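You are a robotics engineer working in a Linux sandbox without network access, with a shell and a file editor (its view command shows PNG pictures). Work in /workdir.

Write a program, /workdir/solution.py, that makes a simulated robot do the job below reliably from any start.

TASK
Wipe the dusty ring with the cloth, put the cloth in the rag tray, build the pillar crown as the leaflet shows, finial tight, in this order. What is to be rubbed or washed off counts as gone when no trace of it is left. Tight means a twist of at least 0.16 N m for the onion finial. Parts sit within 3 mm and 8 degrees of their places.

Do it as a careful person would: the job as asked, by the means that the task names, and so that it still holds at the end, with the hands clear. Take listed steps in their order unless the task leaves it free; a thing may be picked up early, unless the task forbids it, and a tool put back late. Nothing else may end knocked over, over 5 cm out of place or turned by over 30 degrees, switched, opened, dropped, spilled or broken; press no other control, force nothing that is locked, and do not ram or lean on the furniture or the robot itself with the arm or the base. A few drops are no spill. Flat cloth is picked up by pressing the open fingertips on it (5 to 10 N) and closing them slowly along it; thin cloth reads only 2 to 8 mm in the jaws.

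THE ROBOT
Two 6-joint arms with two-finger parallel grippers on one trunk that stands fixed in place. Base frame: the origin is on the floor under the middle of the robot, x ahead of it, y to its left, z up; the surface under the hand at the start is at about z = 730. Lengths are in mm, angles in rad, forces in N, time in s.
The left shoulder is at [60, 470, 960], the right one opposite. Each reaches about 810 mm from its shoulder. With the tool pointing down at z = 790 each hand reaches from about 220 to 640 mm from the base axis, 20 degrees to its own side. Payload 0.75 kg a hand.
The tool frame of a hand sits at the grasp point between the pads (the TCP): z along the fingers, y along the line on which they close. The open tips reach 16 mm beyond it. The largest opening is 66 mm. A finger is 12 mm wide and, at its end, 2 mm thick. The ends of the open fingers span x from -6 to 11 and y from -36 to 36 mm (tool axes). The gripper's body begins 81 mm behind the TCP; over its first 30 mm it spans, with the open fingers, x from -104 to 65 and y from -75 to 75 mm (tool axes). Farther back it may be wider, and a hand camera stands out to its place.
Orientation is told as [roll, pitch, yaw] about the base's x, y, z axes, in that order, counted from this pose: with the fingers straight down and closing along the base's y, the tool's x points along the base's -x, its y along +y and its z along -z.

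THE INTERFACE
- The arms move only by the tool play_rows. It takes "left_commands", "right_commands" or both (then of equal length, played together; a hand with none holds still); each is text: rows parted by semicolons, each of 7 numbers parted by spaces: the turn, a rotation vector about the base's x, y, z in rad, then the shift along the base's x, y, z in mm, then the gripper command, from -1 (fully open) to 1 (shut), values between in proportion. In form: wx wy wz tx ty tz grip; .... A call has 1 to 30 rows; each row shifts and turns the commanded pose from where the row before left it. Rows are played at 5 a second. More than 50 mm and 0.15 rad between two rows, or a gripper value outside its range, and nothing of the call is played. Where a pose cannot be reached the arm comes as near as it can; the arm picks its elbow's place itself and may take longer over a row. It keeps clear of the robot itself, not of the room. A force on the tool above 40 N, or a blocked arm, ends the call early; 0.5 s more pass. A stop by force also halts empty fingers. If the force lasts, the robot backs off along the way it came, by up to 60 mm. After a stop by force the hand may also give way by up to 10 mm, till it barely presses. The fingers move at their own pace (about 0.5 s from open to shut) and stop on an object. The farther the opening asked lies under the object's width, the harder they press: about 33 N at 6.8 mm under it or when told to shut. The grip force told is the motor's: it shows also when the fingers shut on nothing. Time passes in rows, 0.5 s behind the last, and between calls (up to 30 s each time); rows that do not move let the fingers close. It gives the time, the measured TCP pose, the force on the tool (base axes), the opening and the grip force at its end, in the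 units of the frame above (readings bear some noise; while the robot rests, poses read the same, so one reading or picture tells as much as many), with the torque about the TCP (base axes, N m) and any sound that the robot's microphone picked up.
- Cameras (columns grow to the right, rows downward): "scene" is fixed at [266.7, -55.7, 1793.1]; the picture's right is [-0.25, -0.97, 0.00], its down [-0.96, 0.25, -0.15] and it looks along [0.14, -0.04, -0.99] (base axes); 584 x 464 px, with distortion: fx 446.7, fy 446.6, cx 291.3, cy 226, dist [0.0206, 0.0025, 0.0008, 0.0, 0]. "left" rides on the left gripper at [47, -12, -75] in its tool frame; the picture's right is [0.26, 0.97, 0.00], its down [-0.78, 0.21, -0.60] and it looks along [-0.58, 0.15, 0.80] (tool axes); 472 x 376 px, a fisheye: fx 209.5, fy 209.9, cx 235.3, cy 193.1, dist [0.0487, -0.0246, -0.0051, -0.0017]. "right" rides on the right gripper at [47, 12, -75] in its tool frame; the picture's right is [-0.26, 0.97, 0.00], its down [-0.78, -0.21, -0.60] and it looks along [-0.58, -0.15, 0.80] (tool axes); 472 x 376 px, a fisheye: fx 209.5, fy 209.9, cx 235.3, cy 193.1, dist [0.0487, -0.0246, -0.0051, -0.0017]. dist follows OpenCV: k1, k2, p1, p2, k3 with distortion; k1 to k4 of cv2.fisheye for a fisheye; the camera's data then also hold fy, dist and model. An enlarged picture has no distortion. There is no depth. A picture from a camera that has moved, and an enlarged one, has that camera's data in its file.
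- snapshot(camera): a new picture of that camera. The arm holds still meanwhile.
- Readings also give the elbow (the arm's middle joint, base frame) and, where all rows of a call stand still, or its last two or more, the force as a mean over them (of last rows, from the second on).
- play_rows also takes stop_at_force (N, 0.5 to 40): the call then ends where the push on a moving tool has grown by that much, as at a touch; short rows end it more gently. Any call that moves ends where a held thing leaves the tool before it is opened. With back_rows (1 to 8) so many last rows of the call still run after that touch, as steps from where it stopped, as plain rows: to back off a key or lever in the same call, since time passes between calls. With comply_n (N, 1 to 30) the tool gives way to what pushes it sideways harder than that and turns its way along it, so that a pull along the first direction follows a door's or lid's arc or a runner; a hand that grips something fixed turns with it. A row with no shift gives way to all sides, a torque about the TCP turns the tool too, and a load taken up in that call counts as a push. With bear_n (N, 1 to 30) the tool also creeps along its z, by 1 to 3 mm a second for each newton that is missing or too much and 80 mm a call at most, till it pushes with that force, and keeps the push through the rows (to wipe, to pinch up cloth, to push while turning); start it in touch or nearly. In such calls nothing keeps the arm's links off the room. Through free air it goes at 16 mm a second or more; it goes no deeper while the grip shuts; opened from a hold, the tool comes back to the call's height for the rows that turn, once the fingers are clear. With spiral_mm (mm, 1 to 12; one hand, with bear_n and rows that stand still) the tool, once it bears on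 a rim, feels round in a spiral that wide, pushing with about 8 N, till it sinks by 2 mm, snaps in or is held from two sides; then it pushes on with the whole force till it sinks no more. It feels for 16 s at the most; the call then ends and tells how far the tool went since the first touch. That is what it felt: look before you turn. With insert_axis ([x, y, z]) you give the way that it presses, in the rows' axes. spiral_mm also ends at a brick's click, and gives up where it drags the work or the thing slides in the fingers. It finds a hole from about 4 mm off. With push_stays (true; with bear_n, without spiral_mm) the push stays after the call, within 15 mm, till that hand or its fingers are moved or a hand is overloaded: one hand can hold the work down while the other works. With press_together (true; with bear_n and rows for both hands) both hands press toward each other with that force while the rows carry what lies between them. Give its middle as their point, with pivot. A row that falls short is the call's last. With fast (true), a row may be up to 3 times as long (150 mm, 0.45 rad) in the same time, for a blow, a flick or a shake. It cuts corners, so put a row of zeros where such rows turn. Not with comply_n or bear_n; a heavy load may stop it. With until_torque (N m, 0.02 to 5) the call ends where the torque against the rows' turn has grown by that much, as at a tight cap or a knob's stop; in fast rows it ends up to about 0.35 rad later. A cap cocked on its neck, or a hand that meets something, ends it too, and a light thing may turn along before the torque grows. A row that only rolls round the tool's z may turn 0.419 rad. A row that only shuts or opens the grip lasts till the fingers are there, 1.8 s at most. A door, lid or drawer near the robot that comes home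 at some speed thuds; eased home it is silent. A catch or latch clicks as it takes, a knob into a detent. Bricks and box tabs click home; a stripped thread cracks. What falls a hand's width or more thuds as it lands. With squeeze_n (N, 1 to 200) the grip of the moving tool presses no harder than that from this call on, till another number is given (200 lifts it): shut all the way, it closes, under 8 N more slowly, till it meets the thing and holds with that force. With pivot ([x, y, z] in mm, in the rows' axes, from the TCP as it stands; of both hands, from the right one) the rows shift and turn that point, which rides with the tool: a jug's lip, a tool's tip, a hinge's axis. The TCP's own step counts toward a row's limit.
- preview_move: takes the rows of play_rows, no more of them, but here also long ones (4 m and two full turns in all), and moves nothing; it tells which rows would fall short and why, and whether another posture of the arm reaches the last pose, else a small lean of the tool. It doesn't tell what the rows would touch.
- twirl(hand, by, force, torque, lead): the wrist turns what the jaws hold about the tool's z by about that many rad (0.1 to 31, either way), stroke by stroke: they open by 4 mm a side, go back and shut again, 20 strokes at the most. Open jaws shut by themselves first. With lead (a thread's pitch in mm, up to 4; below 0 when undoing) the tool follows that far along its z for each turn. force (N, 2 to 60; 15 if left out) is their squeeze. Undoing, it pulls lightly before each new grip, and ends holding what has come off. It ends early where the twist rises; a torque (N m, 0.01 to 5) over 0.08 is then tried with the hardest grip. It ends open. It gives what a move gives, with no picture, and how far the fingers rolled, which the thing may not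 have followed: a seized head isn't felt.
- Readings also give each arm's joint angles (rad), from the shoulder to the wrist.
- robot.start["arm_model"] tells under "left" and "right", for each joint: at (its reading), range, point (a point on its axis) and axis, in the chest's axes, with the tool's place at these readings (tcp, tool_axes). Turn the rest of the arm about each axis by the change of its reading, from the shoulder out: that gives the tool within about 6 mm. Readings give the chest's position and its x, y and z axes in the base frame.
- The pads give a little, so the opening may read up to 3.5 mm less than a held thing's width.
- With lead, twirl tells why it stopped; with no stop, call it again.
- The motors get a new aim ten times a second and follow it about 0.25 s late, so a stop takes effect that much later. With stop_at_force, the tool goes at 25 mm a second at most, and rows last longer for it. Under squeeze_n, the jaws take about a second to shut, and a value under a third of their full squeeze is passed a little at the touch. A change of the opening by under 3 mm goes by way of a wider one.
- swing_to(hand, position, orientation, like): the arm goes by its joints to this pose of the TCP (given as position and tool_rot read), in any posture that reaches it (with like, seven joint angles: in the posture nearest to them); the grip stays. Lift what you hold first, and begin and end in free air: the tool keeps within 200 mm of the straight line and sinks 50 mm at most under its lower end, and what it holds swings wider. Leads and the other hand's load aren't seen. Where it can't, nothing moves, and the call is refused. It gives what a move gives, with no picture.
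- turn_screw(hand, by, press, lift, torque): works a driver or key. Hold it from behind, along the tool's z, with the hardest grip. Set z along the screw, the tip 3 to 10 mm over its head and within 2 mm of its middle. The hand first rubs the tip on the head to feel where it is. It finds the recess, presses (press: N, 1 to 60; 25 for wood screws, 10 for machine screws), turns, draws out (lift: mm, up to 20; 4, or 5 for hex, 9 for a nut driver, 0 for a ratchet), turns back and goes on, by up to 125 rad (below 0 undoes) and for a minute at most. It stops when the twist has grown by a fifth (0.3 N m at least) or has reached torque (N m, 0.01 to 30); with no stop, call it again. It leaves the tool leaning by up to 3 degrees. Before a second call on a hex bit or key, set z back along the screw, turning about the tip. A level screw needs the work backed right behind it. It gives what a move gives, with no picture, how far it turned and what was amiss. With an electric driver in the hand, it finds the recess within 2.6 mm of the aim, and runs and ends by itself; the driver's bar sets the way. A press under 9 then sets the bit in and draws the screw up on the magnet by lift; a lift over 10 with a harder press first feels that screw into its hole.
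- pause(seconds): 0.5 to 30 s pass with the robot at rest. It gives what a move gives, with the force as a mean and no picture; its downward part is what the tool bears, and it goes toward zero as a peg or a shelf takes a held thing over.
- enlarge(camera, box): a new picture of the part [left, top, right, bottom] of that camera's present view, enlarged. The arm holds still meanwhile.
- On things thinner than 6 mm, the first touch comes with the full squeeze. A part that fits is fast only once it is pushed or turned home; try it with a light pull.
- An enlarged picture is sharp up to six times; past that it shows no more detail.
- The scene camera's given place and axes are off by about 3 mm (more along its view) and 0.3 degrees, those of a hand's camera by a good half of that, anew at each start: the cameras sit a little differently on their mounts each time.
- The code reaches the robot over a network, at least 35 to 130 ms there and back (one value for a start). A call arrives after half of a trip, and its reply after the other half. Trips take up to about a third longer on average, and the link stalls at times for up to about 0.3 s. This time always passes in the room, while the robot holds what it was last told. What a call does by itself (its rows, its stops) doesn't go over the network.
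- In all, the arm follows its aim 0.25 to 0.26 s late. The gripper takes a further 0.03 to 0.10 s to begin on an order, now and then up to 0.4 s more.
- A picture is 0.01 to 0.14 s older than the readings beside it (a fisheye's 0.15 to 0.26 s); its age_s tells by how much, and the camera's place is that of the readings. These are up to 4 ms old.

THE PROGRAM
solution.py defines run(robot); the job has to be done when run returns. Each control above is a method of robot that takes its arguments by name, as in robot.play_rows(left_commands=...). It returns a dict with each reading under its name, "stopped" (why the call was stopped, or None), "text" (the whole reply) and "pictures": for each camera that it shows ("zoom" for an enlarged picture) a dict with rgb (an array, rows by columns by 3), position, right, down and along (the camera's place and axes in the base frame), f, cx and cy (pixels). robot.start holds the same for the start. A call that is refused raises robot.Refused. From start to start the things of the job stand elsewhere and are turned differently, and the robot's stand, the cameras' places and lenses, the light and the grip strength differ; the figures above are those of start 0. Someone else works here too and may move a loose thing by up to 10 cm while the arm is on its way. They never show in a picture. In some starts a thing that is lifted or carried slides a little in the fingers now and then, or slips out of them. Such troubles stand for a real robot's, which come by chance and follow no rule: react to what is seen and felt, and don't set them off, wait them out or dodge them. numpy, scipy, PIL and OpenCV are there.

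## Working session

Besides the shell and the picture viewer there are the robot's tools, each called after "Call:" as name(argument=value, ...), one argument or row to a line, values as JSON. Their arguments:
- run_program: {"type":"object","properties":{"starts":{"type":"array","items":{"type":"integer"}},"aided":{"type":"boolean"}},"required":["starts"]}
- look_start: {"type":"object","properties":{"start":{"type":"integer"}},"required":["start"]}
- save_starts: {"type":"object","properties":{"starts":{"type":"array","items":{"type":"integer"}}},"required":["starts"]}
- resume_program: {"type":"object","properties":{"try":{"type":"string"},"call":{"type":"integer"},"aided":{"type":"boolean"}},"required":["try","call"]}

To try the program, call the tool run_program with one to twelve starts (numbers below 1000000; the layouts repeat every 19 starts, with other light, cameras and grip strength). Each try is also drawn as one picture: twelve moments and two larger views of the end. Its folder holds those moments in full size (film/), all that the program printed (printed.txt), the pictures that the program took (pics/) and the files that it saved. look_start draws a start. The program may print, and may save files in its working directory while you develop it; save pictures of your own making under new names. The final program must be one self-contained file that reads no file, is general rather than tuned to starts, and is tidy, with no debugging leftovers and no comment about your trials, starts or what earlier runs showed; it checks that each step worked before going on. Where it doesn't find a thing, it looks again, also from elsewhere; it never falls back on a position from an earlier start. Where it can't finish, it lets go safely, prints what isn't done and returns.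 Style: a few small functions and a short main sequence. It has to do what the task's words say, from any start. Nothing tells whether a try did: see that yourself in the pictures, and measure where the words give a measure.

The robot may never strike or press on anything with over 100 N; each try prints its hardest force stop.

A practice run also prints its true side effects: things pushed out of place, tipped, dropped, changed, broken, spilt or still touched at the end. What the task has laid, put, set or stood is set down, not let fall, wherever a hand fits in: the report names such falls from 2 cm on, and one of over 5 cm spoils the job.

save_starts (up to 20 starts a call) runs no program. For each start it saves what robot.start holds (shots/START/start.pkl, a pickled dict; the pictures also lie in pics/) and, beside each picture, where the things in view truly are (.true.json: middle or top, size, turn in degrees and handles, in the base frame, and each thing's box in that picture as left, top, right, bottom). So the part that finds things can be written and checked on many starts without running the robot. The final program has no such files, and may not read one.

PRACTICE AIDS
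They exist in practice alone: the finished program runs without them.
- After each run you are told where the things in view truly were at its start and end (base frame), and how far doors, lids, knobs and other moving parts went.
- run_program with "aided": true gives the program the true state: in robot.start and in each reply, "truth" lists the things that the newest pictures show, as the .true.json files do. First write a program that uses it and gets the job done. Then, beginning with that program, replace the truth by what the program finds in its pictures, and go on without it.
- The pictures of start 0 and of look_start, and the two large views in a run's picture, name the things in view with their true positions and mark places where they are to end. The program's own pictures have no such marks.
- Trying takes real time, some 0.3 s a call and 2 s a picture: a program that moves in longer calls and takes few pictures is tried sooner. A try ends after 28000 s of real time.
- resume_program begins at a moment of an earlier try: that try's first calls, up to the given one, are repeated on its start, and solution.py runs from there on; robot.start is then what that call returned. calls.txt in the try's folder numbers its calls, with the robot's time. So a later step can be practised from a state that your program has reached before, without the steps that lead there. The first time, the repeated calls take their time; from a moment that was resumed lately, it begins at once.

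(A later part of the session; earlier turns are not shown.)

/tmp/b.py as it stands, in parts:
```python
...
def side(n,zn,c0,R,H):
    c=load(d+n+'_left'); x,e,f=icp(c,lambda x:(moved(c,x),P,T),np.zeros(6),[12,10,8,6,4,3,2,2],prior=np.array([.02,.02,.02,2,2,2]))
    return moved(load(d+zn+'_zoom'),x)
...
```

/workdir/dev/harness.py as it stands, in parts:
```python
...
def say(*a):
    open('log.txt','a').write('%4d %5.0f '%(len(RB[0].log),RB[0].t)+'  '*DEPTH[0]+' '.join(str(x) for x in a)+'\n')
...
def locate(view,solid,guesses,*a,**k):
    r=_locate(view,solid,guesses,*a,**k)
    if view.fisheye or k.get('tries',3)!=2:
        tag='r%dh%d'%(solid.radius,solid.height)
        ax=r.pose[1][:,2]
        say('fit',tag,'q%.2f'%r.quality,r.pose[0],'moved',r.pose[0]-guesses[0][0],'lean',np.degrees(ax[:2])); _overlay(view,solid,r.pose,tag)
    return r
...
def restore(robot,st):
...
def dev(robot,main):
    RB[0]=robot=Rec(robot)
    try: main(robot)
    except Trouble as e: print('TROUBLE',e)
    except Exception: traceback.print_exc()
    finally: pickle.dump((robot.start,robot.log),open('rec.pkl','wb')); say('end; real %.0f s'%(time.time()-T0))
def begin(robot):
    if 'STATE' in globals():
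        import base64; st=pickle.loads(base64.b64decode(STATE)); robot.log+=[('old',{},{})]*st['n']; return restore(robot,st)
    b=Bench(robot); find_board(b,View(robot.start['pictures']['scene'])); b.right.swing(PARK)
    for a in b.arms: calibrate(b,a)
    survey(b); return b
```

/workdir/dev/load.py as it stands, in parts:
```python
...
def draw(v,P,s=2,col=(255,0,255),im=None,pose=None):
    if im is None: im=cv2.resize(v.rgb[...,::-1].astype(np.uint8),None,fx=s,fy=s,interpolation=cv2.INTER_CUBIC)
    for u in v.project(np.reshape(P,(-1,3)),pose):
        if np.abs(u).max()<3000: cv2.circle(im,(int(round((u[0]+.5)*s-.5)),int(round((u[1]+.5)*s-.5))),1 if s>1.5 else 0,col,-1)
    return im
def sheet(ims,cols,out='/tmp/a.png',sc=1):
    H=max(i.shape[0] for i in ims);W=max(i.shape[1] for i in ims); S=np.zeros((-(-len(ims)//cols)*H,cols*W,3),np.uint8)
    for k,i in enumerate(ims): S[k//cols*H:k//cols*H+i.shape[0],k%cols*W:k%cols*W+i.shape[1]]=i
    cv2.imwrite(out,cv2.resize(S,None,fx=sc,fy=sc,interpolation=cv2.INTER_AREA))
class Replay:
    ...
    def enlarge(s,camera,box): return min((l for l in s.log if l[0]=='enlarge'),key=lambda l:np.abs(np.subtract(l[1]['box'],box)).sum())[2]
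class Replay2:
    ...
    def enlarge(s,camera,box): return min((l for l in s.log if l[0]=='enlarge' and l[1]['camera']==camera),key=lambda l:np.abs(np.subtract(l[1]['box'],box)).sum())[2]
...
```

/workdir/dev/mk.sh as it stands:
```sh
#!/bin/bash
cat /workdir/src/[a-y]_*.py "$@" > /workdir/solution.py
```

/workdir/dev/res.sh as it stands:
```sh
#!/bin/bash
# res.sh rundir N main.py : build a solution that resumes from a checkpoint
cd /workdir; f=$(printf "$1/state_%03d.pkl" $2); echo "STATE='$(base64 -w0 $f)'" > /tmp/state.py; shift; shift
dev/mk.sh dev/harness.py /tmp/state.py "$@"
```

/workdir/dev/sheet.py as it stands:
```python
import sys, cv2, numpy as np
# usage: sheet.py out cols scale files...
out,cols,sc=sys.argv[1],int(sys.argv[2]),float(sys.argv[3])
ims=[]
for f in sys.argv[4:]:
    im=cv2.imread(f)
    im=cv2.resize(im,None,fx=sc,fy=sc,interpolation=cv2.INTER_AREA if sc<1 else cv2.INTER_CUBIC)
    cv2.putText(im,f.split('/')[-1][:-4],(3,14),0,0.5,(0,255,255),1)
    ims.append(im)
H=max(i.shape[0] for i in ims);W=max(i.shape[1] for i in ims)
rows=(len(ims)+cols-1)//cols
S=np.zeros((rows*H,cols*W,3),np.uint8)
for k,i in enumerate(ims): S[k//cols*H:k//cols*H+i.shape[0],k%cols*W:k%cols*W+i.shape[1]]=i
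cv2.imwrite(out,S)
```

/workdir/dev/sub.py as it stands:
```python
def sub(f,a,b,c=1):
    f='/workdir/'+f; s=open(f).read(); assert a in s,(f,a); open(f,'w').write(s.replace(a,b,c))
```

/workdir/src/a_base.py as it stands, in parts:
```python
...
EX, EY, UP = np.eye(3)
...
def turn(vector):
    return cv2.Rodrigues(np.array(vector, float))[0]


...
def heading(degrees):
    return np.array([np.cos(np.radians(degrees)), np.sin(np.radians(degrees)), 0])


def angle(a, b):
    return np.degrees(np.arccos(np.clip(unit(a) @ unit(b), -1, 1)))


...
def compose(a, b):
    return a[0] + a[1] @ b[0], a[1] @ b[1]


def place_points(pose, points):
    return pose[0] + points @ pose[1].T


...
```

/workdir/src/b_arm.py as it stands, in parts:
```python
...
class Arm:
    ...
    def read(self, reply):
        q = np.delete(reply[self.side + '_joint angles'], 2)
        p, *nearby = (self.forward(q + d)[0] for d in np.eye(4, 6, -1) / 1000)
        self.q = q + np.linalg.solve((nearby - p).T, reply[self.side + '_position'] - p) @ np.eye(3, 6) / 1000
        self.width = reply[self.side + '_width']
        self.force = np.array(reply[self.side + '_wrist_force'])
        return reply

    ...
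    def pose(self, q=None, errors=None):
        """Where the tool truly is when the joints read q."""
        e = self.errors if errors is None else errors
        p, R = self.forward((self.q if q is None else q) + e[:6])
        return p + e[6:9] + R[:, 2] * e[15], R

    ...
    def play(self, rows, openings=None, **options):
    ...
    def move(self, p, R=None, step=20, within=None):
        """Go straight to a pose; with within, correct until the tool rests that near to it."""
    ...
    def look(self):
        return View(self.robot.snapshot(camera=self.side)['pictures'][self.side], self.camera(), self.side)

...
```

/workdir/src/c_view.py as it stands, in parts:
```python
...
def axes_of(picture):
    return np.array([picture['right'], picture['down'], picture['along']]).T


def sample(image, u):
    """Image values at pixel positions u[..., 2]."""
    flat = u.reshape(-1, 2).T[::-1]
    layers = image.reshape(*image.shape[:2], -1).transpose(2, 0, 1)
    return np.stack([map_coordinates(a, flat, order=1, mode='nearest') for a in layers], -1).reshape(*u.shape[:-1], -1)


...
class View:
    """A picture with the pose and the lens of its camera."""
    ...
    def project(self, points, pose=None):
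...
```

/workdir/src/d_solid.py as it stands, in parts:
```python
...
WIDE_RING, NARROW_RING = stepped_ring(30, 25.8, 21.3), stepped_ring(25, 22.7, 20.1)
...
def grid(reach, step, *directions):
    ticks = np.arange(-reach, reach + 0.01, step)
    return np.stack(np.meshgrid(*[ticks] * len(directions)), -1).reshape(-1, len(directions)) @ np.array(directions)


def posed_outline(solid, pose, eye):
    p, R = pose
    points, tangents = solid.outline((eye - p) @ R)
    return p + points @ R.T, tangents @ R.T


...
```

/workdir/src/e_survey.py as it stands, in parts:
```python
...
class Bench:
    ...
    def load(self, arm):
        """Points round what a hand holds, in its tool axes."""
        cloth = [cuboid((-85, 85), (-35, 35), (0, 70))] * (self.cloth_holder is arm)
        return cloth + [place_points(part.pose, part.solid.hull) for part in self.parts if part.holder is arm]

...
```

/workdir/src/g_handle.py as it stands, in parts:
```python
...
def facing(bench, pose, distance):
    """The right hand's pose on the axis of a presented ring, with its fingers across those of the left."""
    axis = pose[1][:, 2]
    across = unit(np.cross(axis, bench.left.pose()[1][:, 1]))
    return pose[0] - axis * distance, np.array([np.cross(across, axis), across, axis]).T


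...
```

View /tmp/b.png

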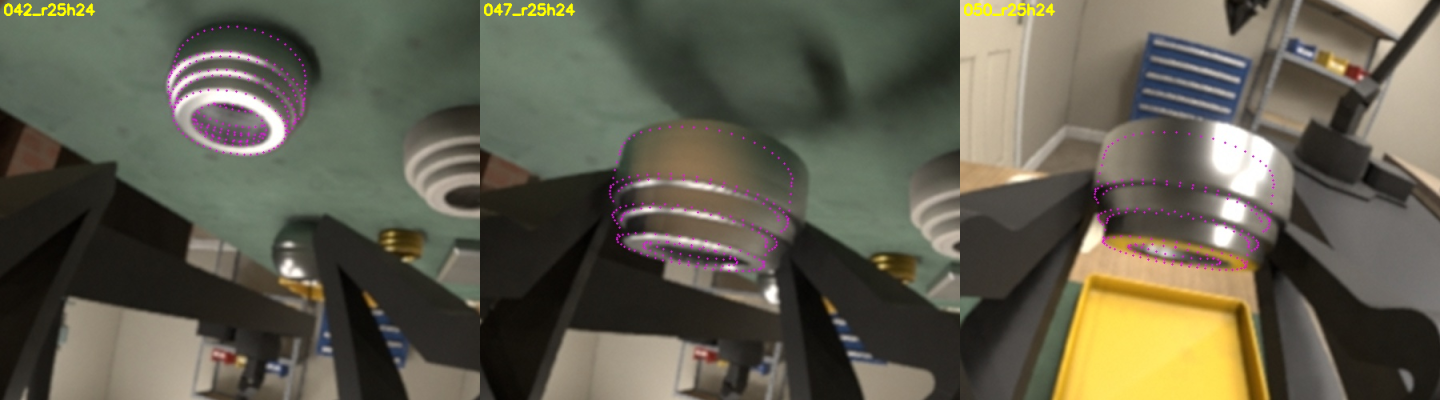

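View /tmp/a.png

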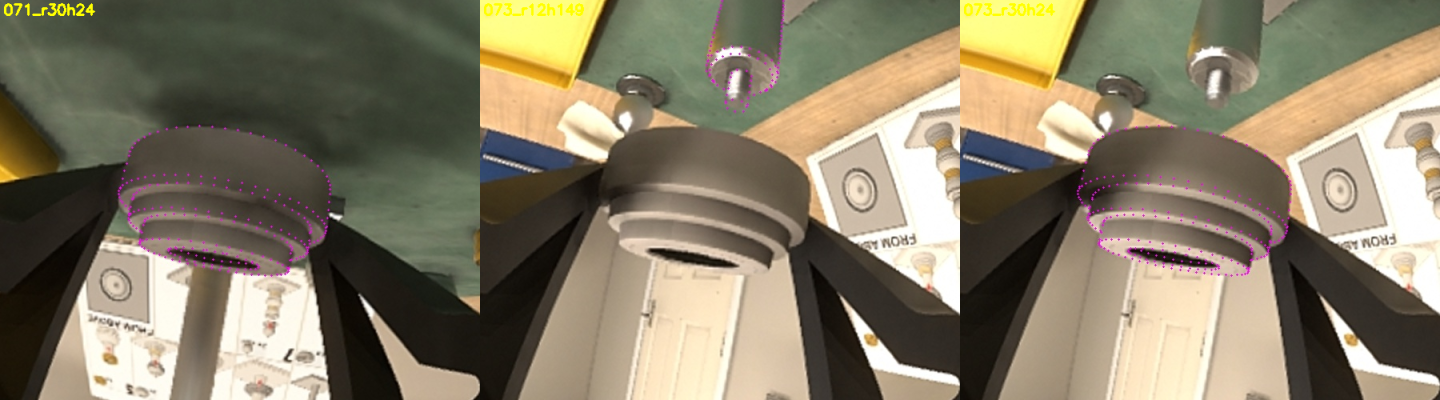

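Call:
resume_program(
  try="runs/028_start14",
  call=49,
  aided=true,
)

```text
start 14: the program ran to its end; ended at 168 s after 28 calls; force stops 0; side effects: crown ring low is still touched; crown rag is still touched; picture: runs/029_start14/film.png
truly, at the start (base frame, mm): cloth middle [502.0, -261.0, 741.0]; dusty ring middle [470.0, 262.0, 754.0], turned 160.0 degrees; rag tray top [333.0, -30.0, 746.0], turned -90.0 degrees; pillar plate middle [473.0, 144.0, 816.0], turned 83.0 degrees; brass band middle [333.0, 110.0, 750.0], turned -20.0 degrees; ribbed globe middle [447.0, 425.0, 764.0], turned 32.0 degrees; brass band middle [342.0, 305.0, 750.0], turned -70.0 degrees; bright ring middle [549.0, 397.0, 754.0], turned 154.0 degrees; onion finial middle [592.0, 229.0, 775.0], turned -90.0 degrees; rag tray middle [333.0, -30.0, 754.0], turned -90.0 degrees; green job board middle [413.0, 160.0, 736.0], turned -90.0 degrees
truly, at the end (base frame, mm): cloth middle [393.0, -116.0, 1002.0]; dusty ring middle [383.0, -6.0, 926.0], turned 0.0 degrees; rag tray top [333.0, -30.0, 746.0], turned -90.0 degrees; pillar plate middle [473.0, 144.0, 816.0], turned 82.0 degrees; brass band middle [333.0, 110.0, 750.0], turned -20.0 degrees; ribbed globe middle [447.0, 425.0, 764.0], turned 32.0 degrees; brass band middle [342.0, 305.0, 750.0], turned -71.0 degrees; bright ring middle [549.0, 397.0, 754.0], turned 154.0 degrees; onion finial middle [592.0, 229.0, 775.0], turned -90.0 degrees; rag tray middle [333.0, -30.0, 754.0], turned -90.0 degrees; green job board middle [413.0, 160.0, 736.0], turned -90.0 degrees; leaflet middle [779.0, 143.0, 863.0], turned -90.0 degrees
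```

```bash
cd /workdir; cat runs/029_start14/log.txt | cut -c1-200; P=runs/029_start14/pics; ls $P | grep png | tail -14 | tr '\n' ' '; python3 dev/sheet.py /tmp/a.png 5 0.6 $(ls $P/*png | tail -10) $(ls runs/029_start14/ov*jpg)
```

```text
  49     0 present dusty ring
  53   126   move r [378.6 -52.2 978.1] err [0.3 0.2 1.4] calls 1 F [-11.3 -11.8  -1.6] w 66.1
  54   126   fit r30h24 q0.33 [378.4 -16.2 943.4] moved [-0.5  0.5  0.5] lean [-1.3 40.7]
  55   130 move r [ 381.2 -108.4 1035. ] err [0.8 0.3 0.7] calls 1 F [ 7.9  5.3 -3.2] w 66.1
  55   130 pick_cloth
  57   136   move r [ 474.2 -261.5  760. ] err [ 1.5 -0.5  0.5] calls 1 F [3.8 2.2 4.3] w 66.1
  60   143   move r [ 477.8 -263.5  911.1] err [-3.8 -0.9 -9.2] calls 1 F [-0.2  0.1 -9.5] w 3.0
  64   148 move r [378.8 -30.3 957.5] err [-2.  -0.7  1.3] calls 1 F [-11.4 -11.9   1.3] w 3.0
  64   148 left [379.2  -0.5 931.5] [ 2.7 -2.7  4.7]
  65   154 after [380.8 -27.5 944.8] [14.3 11.8 -1.1] [ 2.7 -2.7  4.7] 59.1 3.0
  68   157 move r [ 381.2 -108.4 1035. ] err [-3.8 -1.1 13.5] calls 1 F [13.4 10.6  0.8] w 3.0
  71   159 move r [378.5 -20.4 947.7] err [ 1. -2.  2.] calls 1 F [-11.6 -12.8  -0.1] w 3.0
  71   159 left [379.2  -0.5 931.5] [ 2.7 -2.7  4.7]
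  72   166 after [378.4 -17.2 941.8] [ 9.8 10.5  0.8] [ 2.7 -2.7  4.7] 59.1 3.0
  75   168 move r [ 381.2 -108.4 1035. ] err [ 0.3 -2.5  6. ] calls 1 F [14.  10.5  0.1] w 3.0
  77   168 end; real 252 s
065_left.png 072_right.png 082_left.png 083_zoom.png 087_left.png 088_zoom.png 090_left.png 091_zoom.png 095_left.png 096_zoom.png 098_left.png 099_zoom.png 
```

View /tmp/a.png

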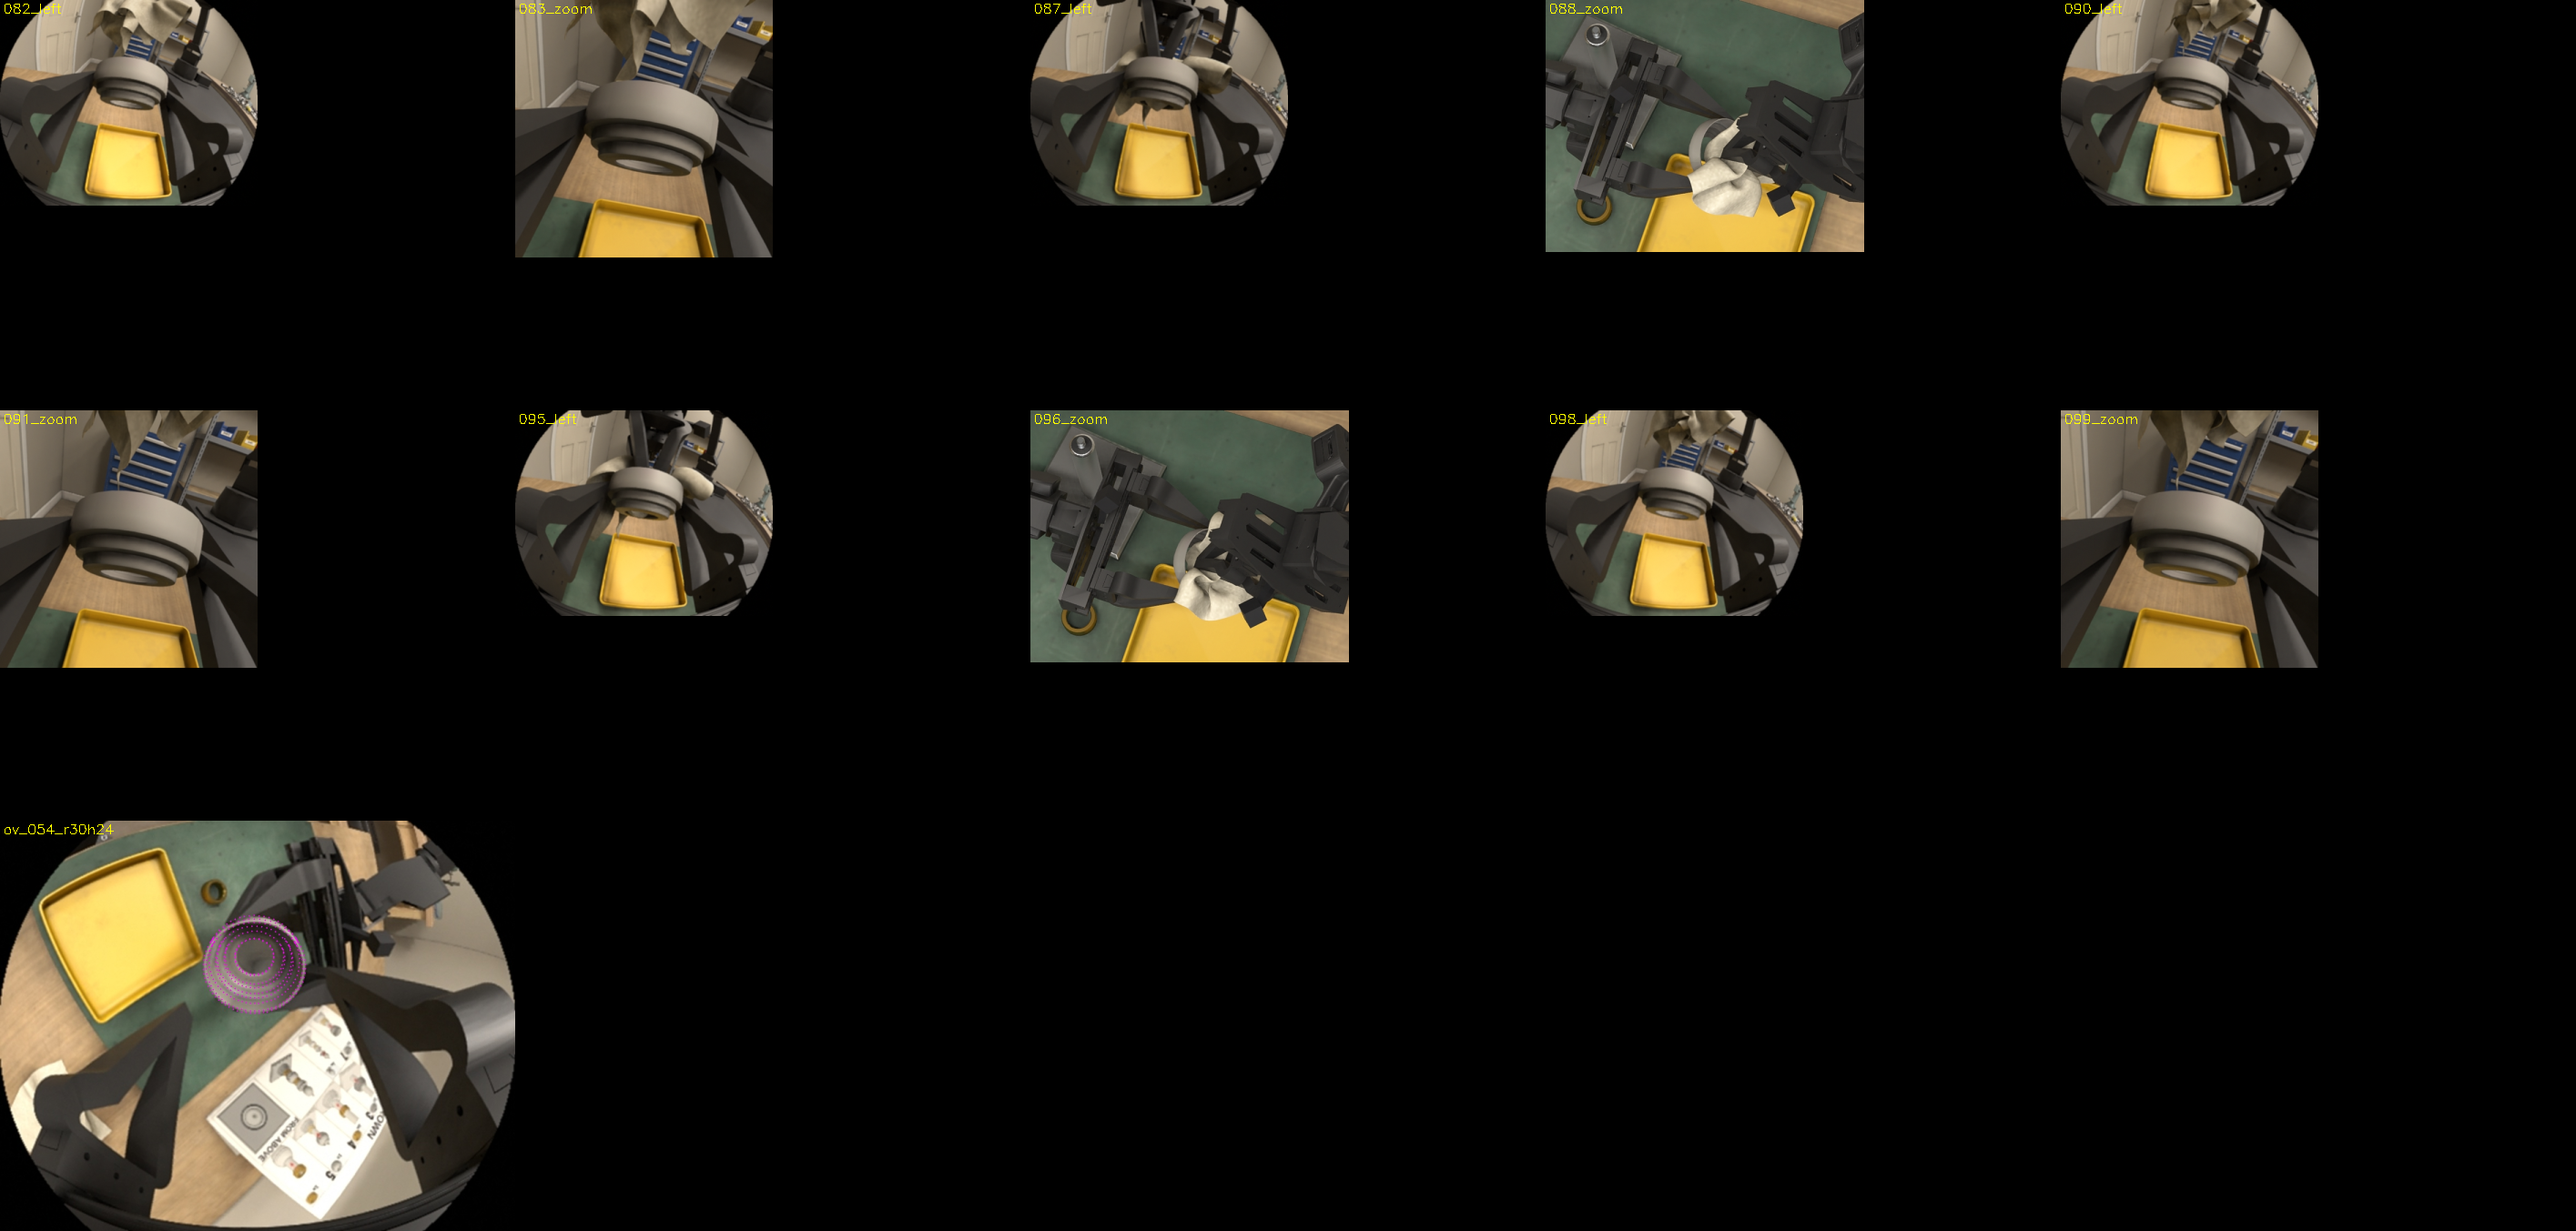

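```bash
cd /workdir && cat > dev/dust.py <<'E'
exec(open('/workdir/dev/load.py').read())
def series(d,st):
    r=Replay(d); S=pickle.load(open(st,'rb')); out=[]
    hold=S['parts'][0]['pose']; mount=S['arms'][0]['mount']; e=S['arms'][0]['errors']
    cam=(mount[0]+e[9:12],turn(e[12:15])@mount[1]); ims=[]
    for i,(n,k,o) in enumerate(r.log):
        if n=='enlarge' and k['camera']=='left' and i>49 and r.log[i-1][0]=='snapshot':
            z=o['pictures']['zoom']; full=r.log[i-1][2]['pictures']['left']
            rel=axes_of(full).T@axes_of(z)
            v=View(z,(cam[0],cam[1]@rel),'left'); p,R=hold; pin=p+R[:,2]*10
            f=locate(v,WIDE_RING,[(pin+S_@(p-pin),S_@R) for S_ in [turn(EY*a) for a in np.arange(-.7,.71,.1)]],grid(6,.7,EX,EZ_),[2,1.5,2,.02,.1,.02])
            P=lambda r,z,A:sample(v.smooth,v.project(place_points(f.pose,np.array([heading(a)*r+UP*z for a in A]))))
            eye=(v.eye-f.pose[0])@f.pose[1]; a0=np.degrees(np.arctan2(eye[1],eye[0]))
            top=P(17.5,24,range(0,360,10)); side=P(30,6,a0+np.arange(-70,71,4)).sum(1)/3; s2=P(21.3,21,a0+np.arange(-70,71,4)).sum(1)/3
            print(i+1,'q%.2f'%f.quality,'swing %.0f'%angle(f.pose[1][:,2],R[:,2]),'top',np.median(top,0),'side min/max %.0f %.0f'%(side.min(),side.max()),'s2 %.0f %.0f'%(s2.min(),s2.max()))
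            ims.append(draw(v,posed_outline(WIDE_RING,f.pose,v.eye)[0],1)[100:380,60:420] if 'ov' in sys.argv else v.rgb[100:380,60:420,::-1].astype(np.uint8))
    return ims
EZ_=UP
if __name__=='__main__':
    ims=[]
    for d in sys.argv[1:]:
        if d!='ov': print(d); ims+=series(d,'runs/028_start14/state_052.pkl')
    sheet(ims,4)
E
python3 - <<'E'
import pickle,numpy as np
np.set_printoptions(precision=3,suppress=True)
s,log=pickle.load(open('/workdir/runs/028_start14/rec.pkl','rb'))
z=log[59][2]['pictures']['zoom']; f=log[58][2]['pictures']['left']
print({k:v for k,v in z.items() if k!='rgb'}, z['rgb'].shape); print({k:v for k,v in f.items() if k!='rgb'}); print(log[59][1],log[59][2]['text'])
E
python3 dev/dust.py runs/028_start14 runs/029_start14 ov
```

```text
{'position': array([388.1,  68.8, 972.5]), 'right': array([-0.97 ,  0.037,  0.241]), 'down': array([-0.166,  0.627, -0.761]), 'along': array([-0.179, -0.778, -0.603]), 'f': 241.1, 'cx': 260.9, 'cy': 280.5, 'age_s': 0.173} (472, 472, 3)
{'position': array([388.1,  68.8, 972.5]), 'right': array([-0.97 ,  0.037,  0.241]), 'down': array([-0.166,  0.627, -0.761]), 'along': array([-0.179, -0.778, -0.603]), 'f': 209.5, 'cx': 235.3, 'cy': 193.1, 'fy': 209.9, 'dist': array([ 0.049, -0.025, -0.005, -0.002]), 'model': 'fisheye', 'age_s': 0.186}
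{'camera': 'left', 'box': [70, 95, 379, 238]} 1.15 times; it has an f, cx and cy of its own
runs/028_start14
60 q0.33 swing 2 top [64.14 51.07 28.9 ] side min/max 40 185 s2 18 104
69 q0.37 swing 10 top [97.62 76.69 35.61] side min/max 44 230 s2 33 183
78 q0.42 swing 2 top [99.32 77.59 34.21] side min/max 35 212 s2 30 137
87 q0.41 swing 36 top [61.34 55.47 41.33] side min/max 31 177 s2 47 82
96 q0.32 swing 6 top [116.39  88.99  28.58] side min/max 29 231 s2 37 186
runs/029_start14
63 q0.32 swing 1 top [58.69 47.46 25.22] side min/max 36 172 s2 19 98
70 q0.32 swing 2 top [59.32 47.1  25.63] side min/max 40 173 s2 18 97
77 q0.32 swing 2 top [88.92 70.12 31.42] side min/max 45 177 s2 22 98
```

View /tmp/a.png

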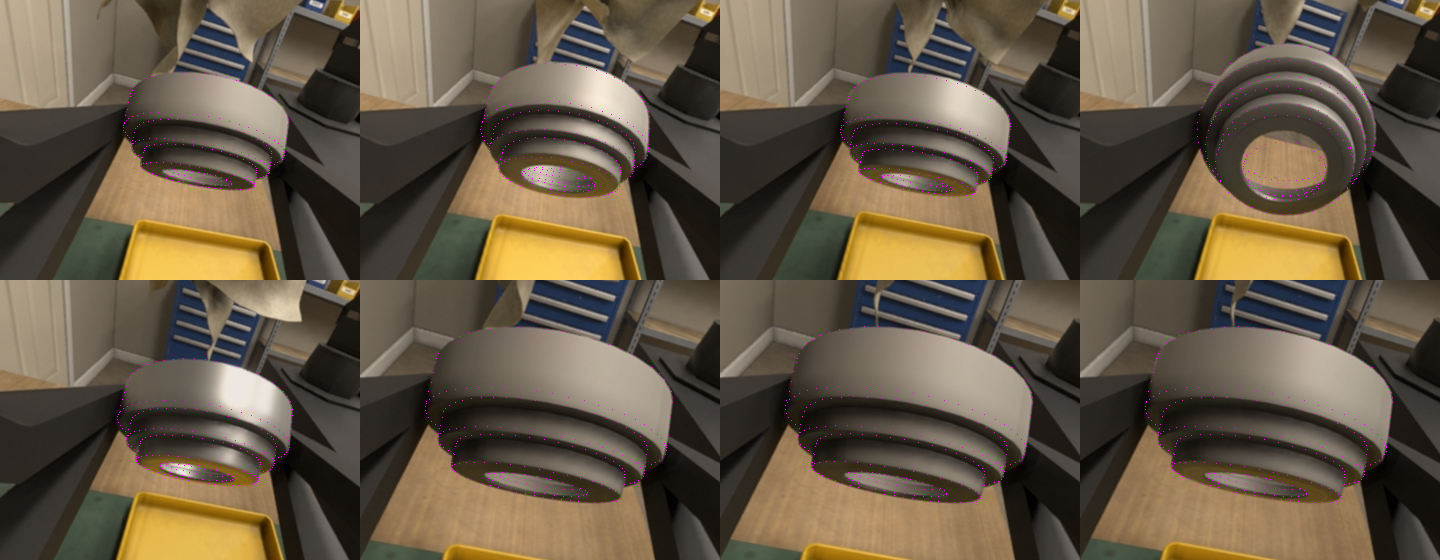

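```bash
cd /workdir && python3 - <<'E'
exec(open('dev/sub.py').read())
sub('dev/harness.py',"robot.log+=[('old',{},{})]*st['n']; return restore(robot,st)","""robot.log+=[('old',{},{})]*globals().get('AT',st['n']); b=restore(robot,st)
        if 'left_position' in robot.start:
            for a in b.arms: a.read(robot.start)
        return b""")
E
cat > dev/z7.py <<'E'
AT=61
def main(robot):
    b=begin(robot); ring=b.rings[0]; left,right=b.arms
    pose=compose(left.pose(),ring.pose); right.opening=0; b.cloth_holder=right
    def shot():
        left.look().enlarge(robot,pose[0]+pose[1][:,2]*10,36)
    ax=pose[1][:,2]; X=left.pose()[1][:,1]; Y=np.cross(ax,X)
    def batch(depth,pts):
        right.move(*facing(b,pose,16-depth),step=20)
        rows=[np.r_[0,0,0,d] for d in np.diff([np.zeros(3),*pts],axis=0)]
        for k in range(0,len(rows),30):
            r=right.play(rows[k:k+30]); left.read(r); say('after',right.pose()[0],right.force,left.pose()[0],left.force,left.width,right.width)
        right.move(*facing(b,pose,130),step=25); shot()
    for r in (24,30,30):
        batch(13,[r*min(1,k/3,(30-k)/2)*(X*np.sin(k*.63)+Y*np.cos(k*.63)) for k in range(1,31)])
def run(robot): dev(robot,main)
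E
dev/res.sh runs/029_start14 55 dev/z7.py
```

```text
(no output)
```

Call:
resume_program(
  try="runs/029_start14",
  call=61,
  aided=true,
)

```text
start 14: the program ran to its end; ended at 179 s after 15 calls; force stops 0; side effects: crown ring low is still touched; crown rag is still touched; picture: runs/030_start14/film.png
truly, at the start (base frame, mm): cloth middle [502.0, -261.0, 741.0]; dusty ring middle [470.0, 262.0, 754.0], turned 160.0 degrees; rag tray top [333.0, -30.0, 746.0], turned -90.0 degrees; pillar plate middle [473.0, 144.0, 816.0], turned 83.0 degrees; brass band middle [333.0, 110.0, 750.0], turned -20.0 degrees; ribbed globe middle [447.0, 425.0, 764.0], turned 32.0 degrees; brass band middle [342.0, 305.0, 750.0], turned -70.0 degrees; bright ring middle [549.0, 397.0, 754.0], turned 154.0 degrees; onion finial middle [592.0, 229.0, 775.0], turned -90.0 degrees; rag tray middle [333.0, -30.0, 754.0], turned -90.0 degrees; green job board middle [413.0, 160.0, 736.0], turned -90.0 degrees
truly, at the end (base frame, mm): cloth middle [386.0, -110.0, 1001.0]; dusty ring middle [384.0, -5.0, 922.0], turned 0.0 degrees; rag tray top [333.0, -30.0, 746.0], turned -90.0 degrees; pillar plate middle [473.0, 144.0, 816.0], turned 82.0 degrees; brass band middle [333.0, 110.0, 750.0], turned -20.0 degrees; ribbed globe middle [447.0, 425.0, 764.0], turned 32.0 degrees; brass band middle [342.0, 305.0, 750.0], turned -71.0 degrees; bright ring middle [549.0, 397.0, 754.0], turned 154.0 degrees; onion finial middle [592.0, 229.0, 775.0], turned -90.0 degrees; rag tray middle [333.0, -30.0, 754.0], turned -90.0 degrees; green job board middle [413.0, 160.0, 736.0], turned -90.0 degrees; leaflet middle [779.0, 143.0, 863.0], turned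 -90.0 degrees
```

```bash
cd /workdir; cat runs/030_start14/log.txt | cut -c1-200; python3 dev/dust.py runs/030_start14
```

```text
  62   148 move r [376.9 -18.  941.1] err [-2.4  0.8 -1.3] calls 1 F [-11.3 -11.8   1.9] w 2.5
  63   154 after [377.8 -13.9 930.5] [14.4 11.9 -0.1] [377.3   1.  922.7] [-2.   1.2  0.1] 59.0 2.5
  64   156 move r [ 376.9 -108.3 1030.4] err [-3.6 -1.4  8.2] calls 1 F [13.6 10.9 -0.1] w 2.5
  67   159 move r [376.9 -18.  941.1] err [ 0.1 -1.7  1.3] calls 1 F [-11.  -12.6   1.1] w 2.5
  68   166 after [379.4 -16.7 930.8] [14.6 12.2 -1.8] [377.8   1.  922.5] [-1.9  0.8 -1.1] 59.0 2.5
  69   168 move r [ 376.9 -108.3 1030.4] err [-3.4 -0.4 10.4] calls 1 F [13.  10.2 -0.5] w 2.5
  72   170 move r [376.9 -18.  941.1] err [ 0.  -1.9  2.5] calls 1 F [-11.2 -12.3   1.6] w 2.5
  73   177 after [381.6 -16.2 929.9] [14.3 13.  -0.3] [378.6   1.6 922.1] [-1.3  1.  -0.7] 59.0 2.5
  74   179 move r [ 376.9 -108.3 1030.4] err [-4.  -2.4 11.1] calls 1 F [14.1 11.2  0.8] w 2.5
  76   179 end; real 216 s
runs/030_start14
66 q0.33 swing 1 top [109.4   84.17  33.86] side min/max 47 231 s2 31 127
71 q0.25 swing 7 top [146.47 111.63  45.52] side min/max 7 153 s2 4 112
76 q0.27 swing 5 top [128.52  98.09  46.55] side min/max 5 212 s2 4 105
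```

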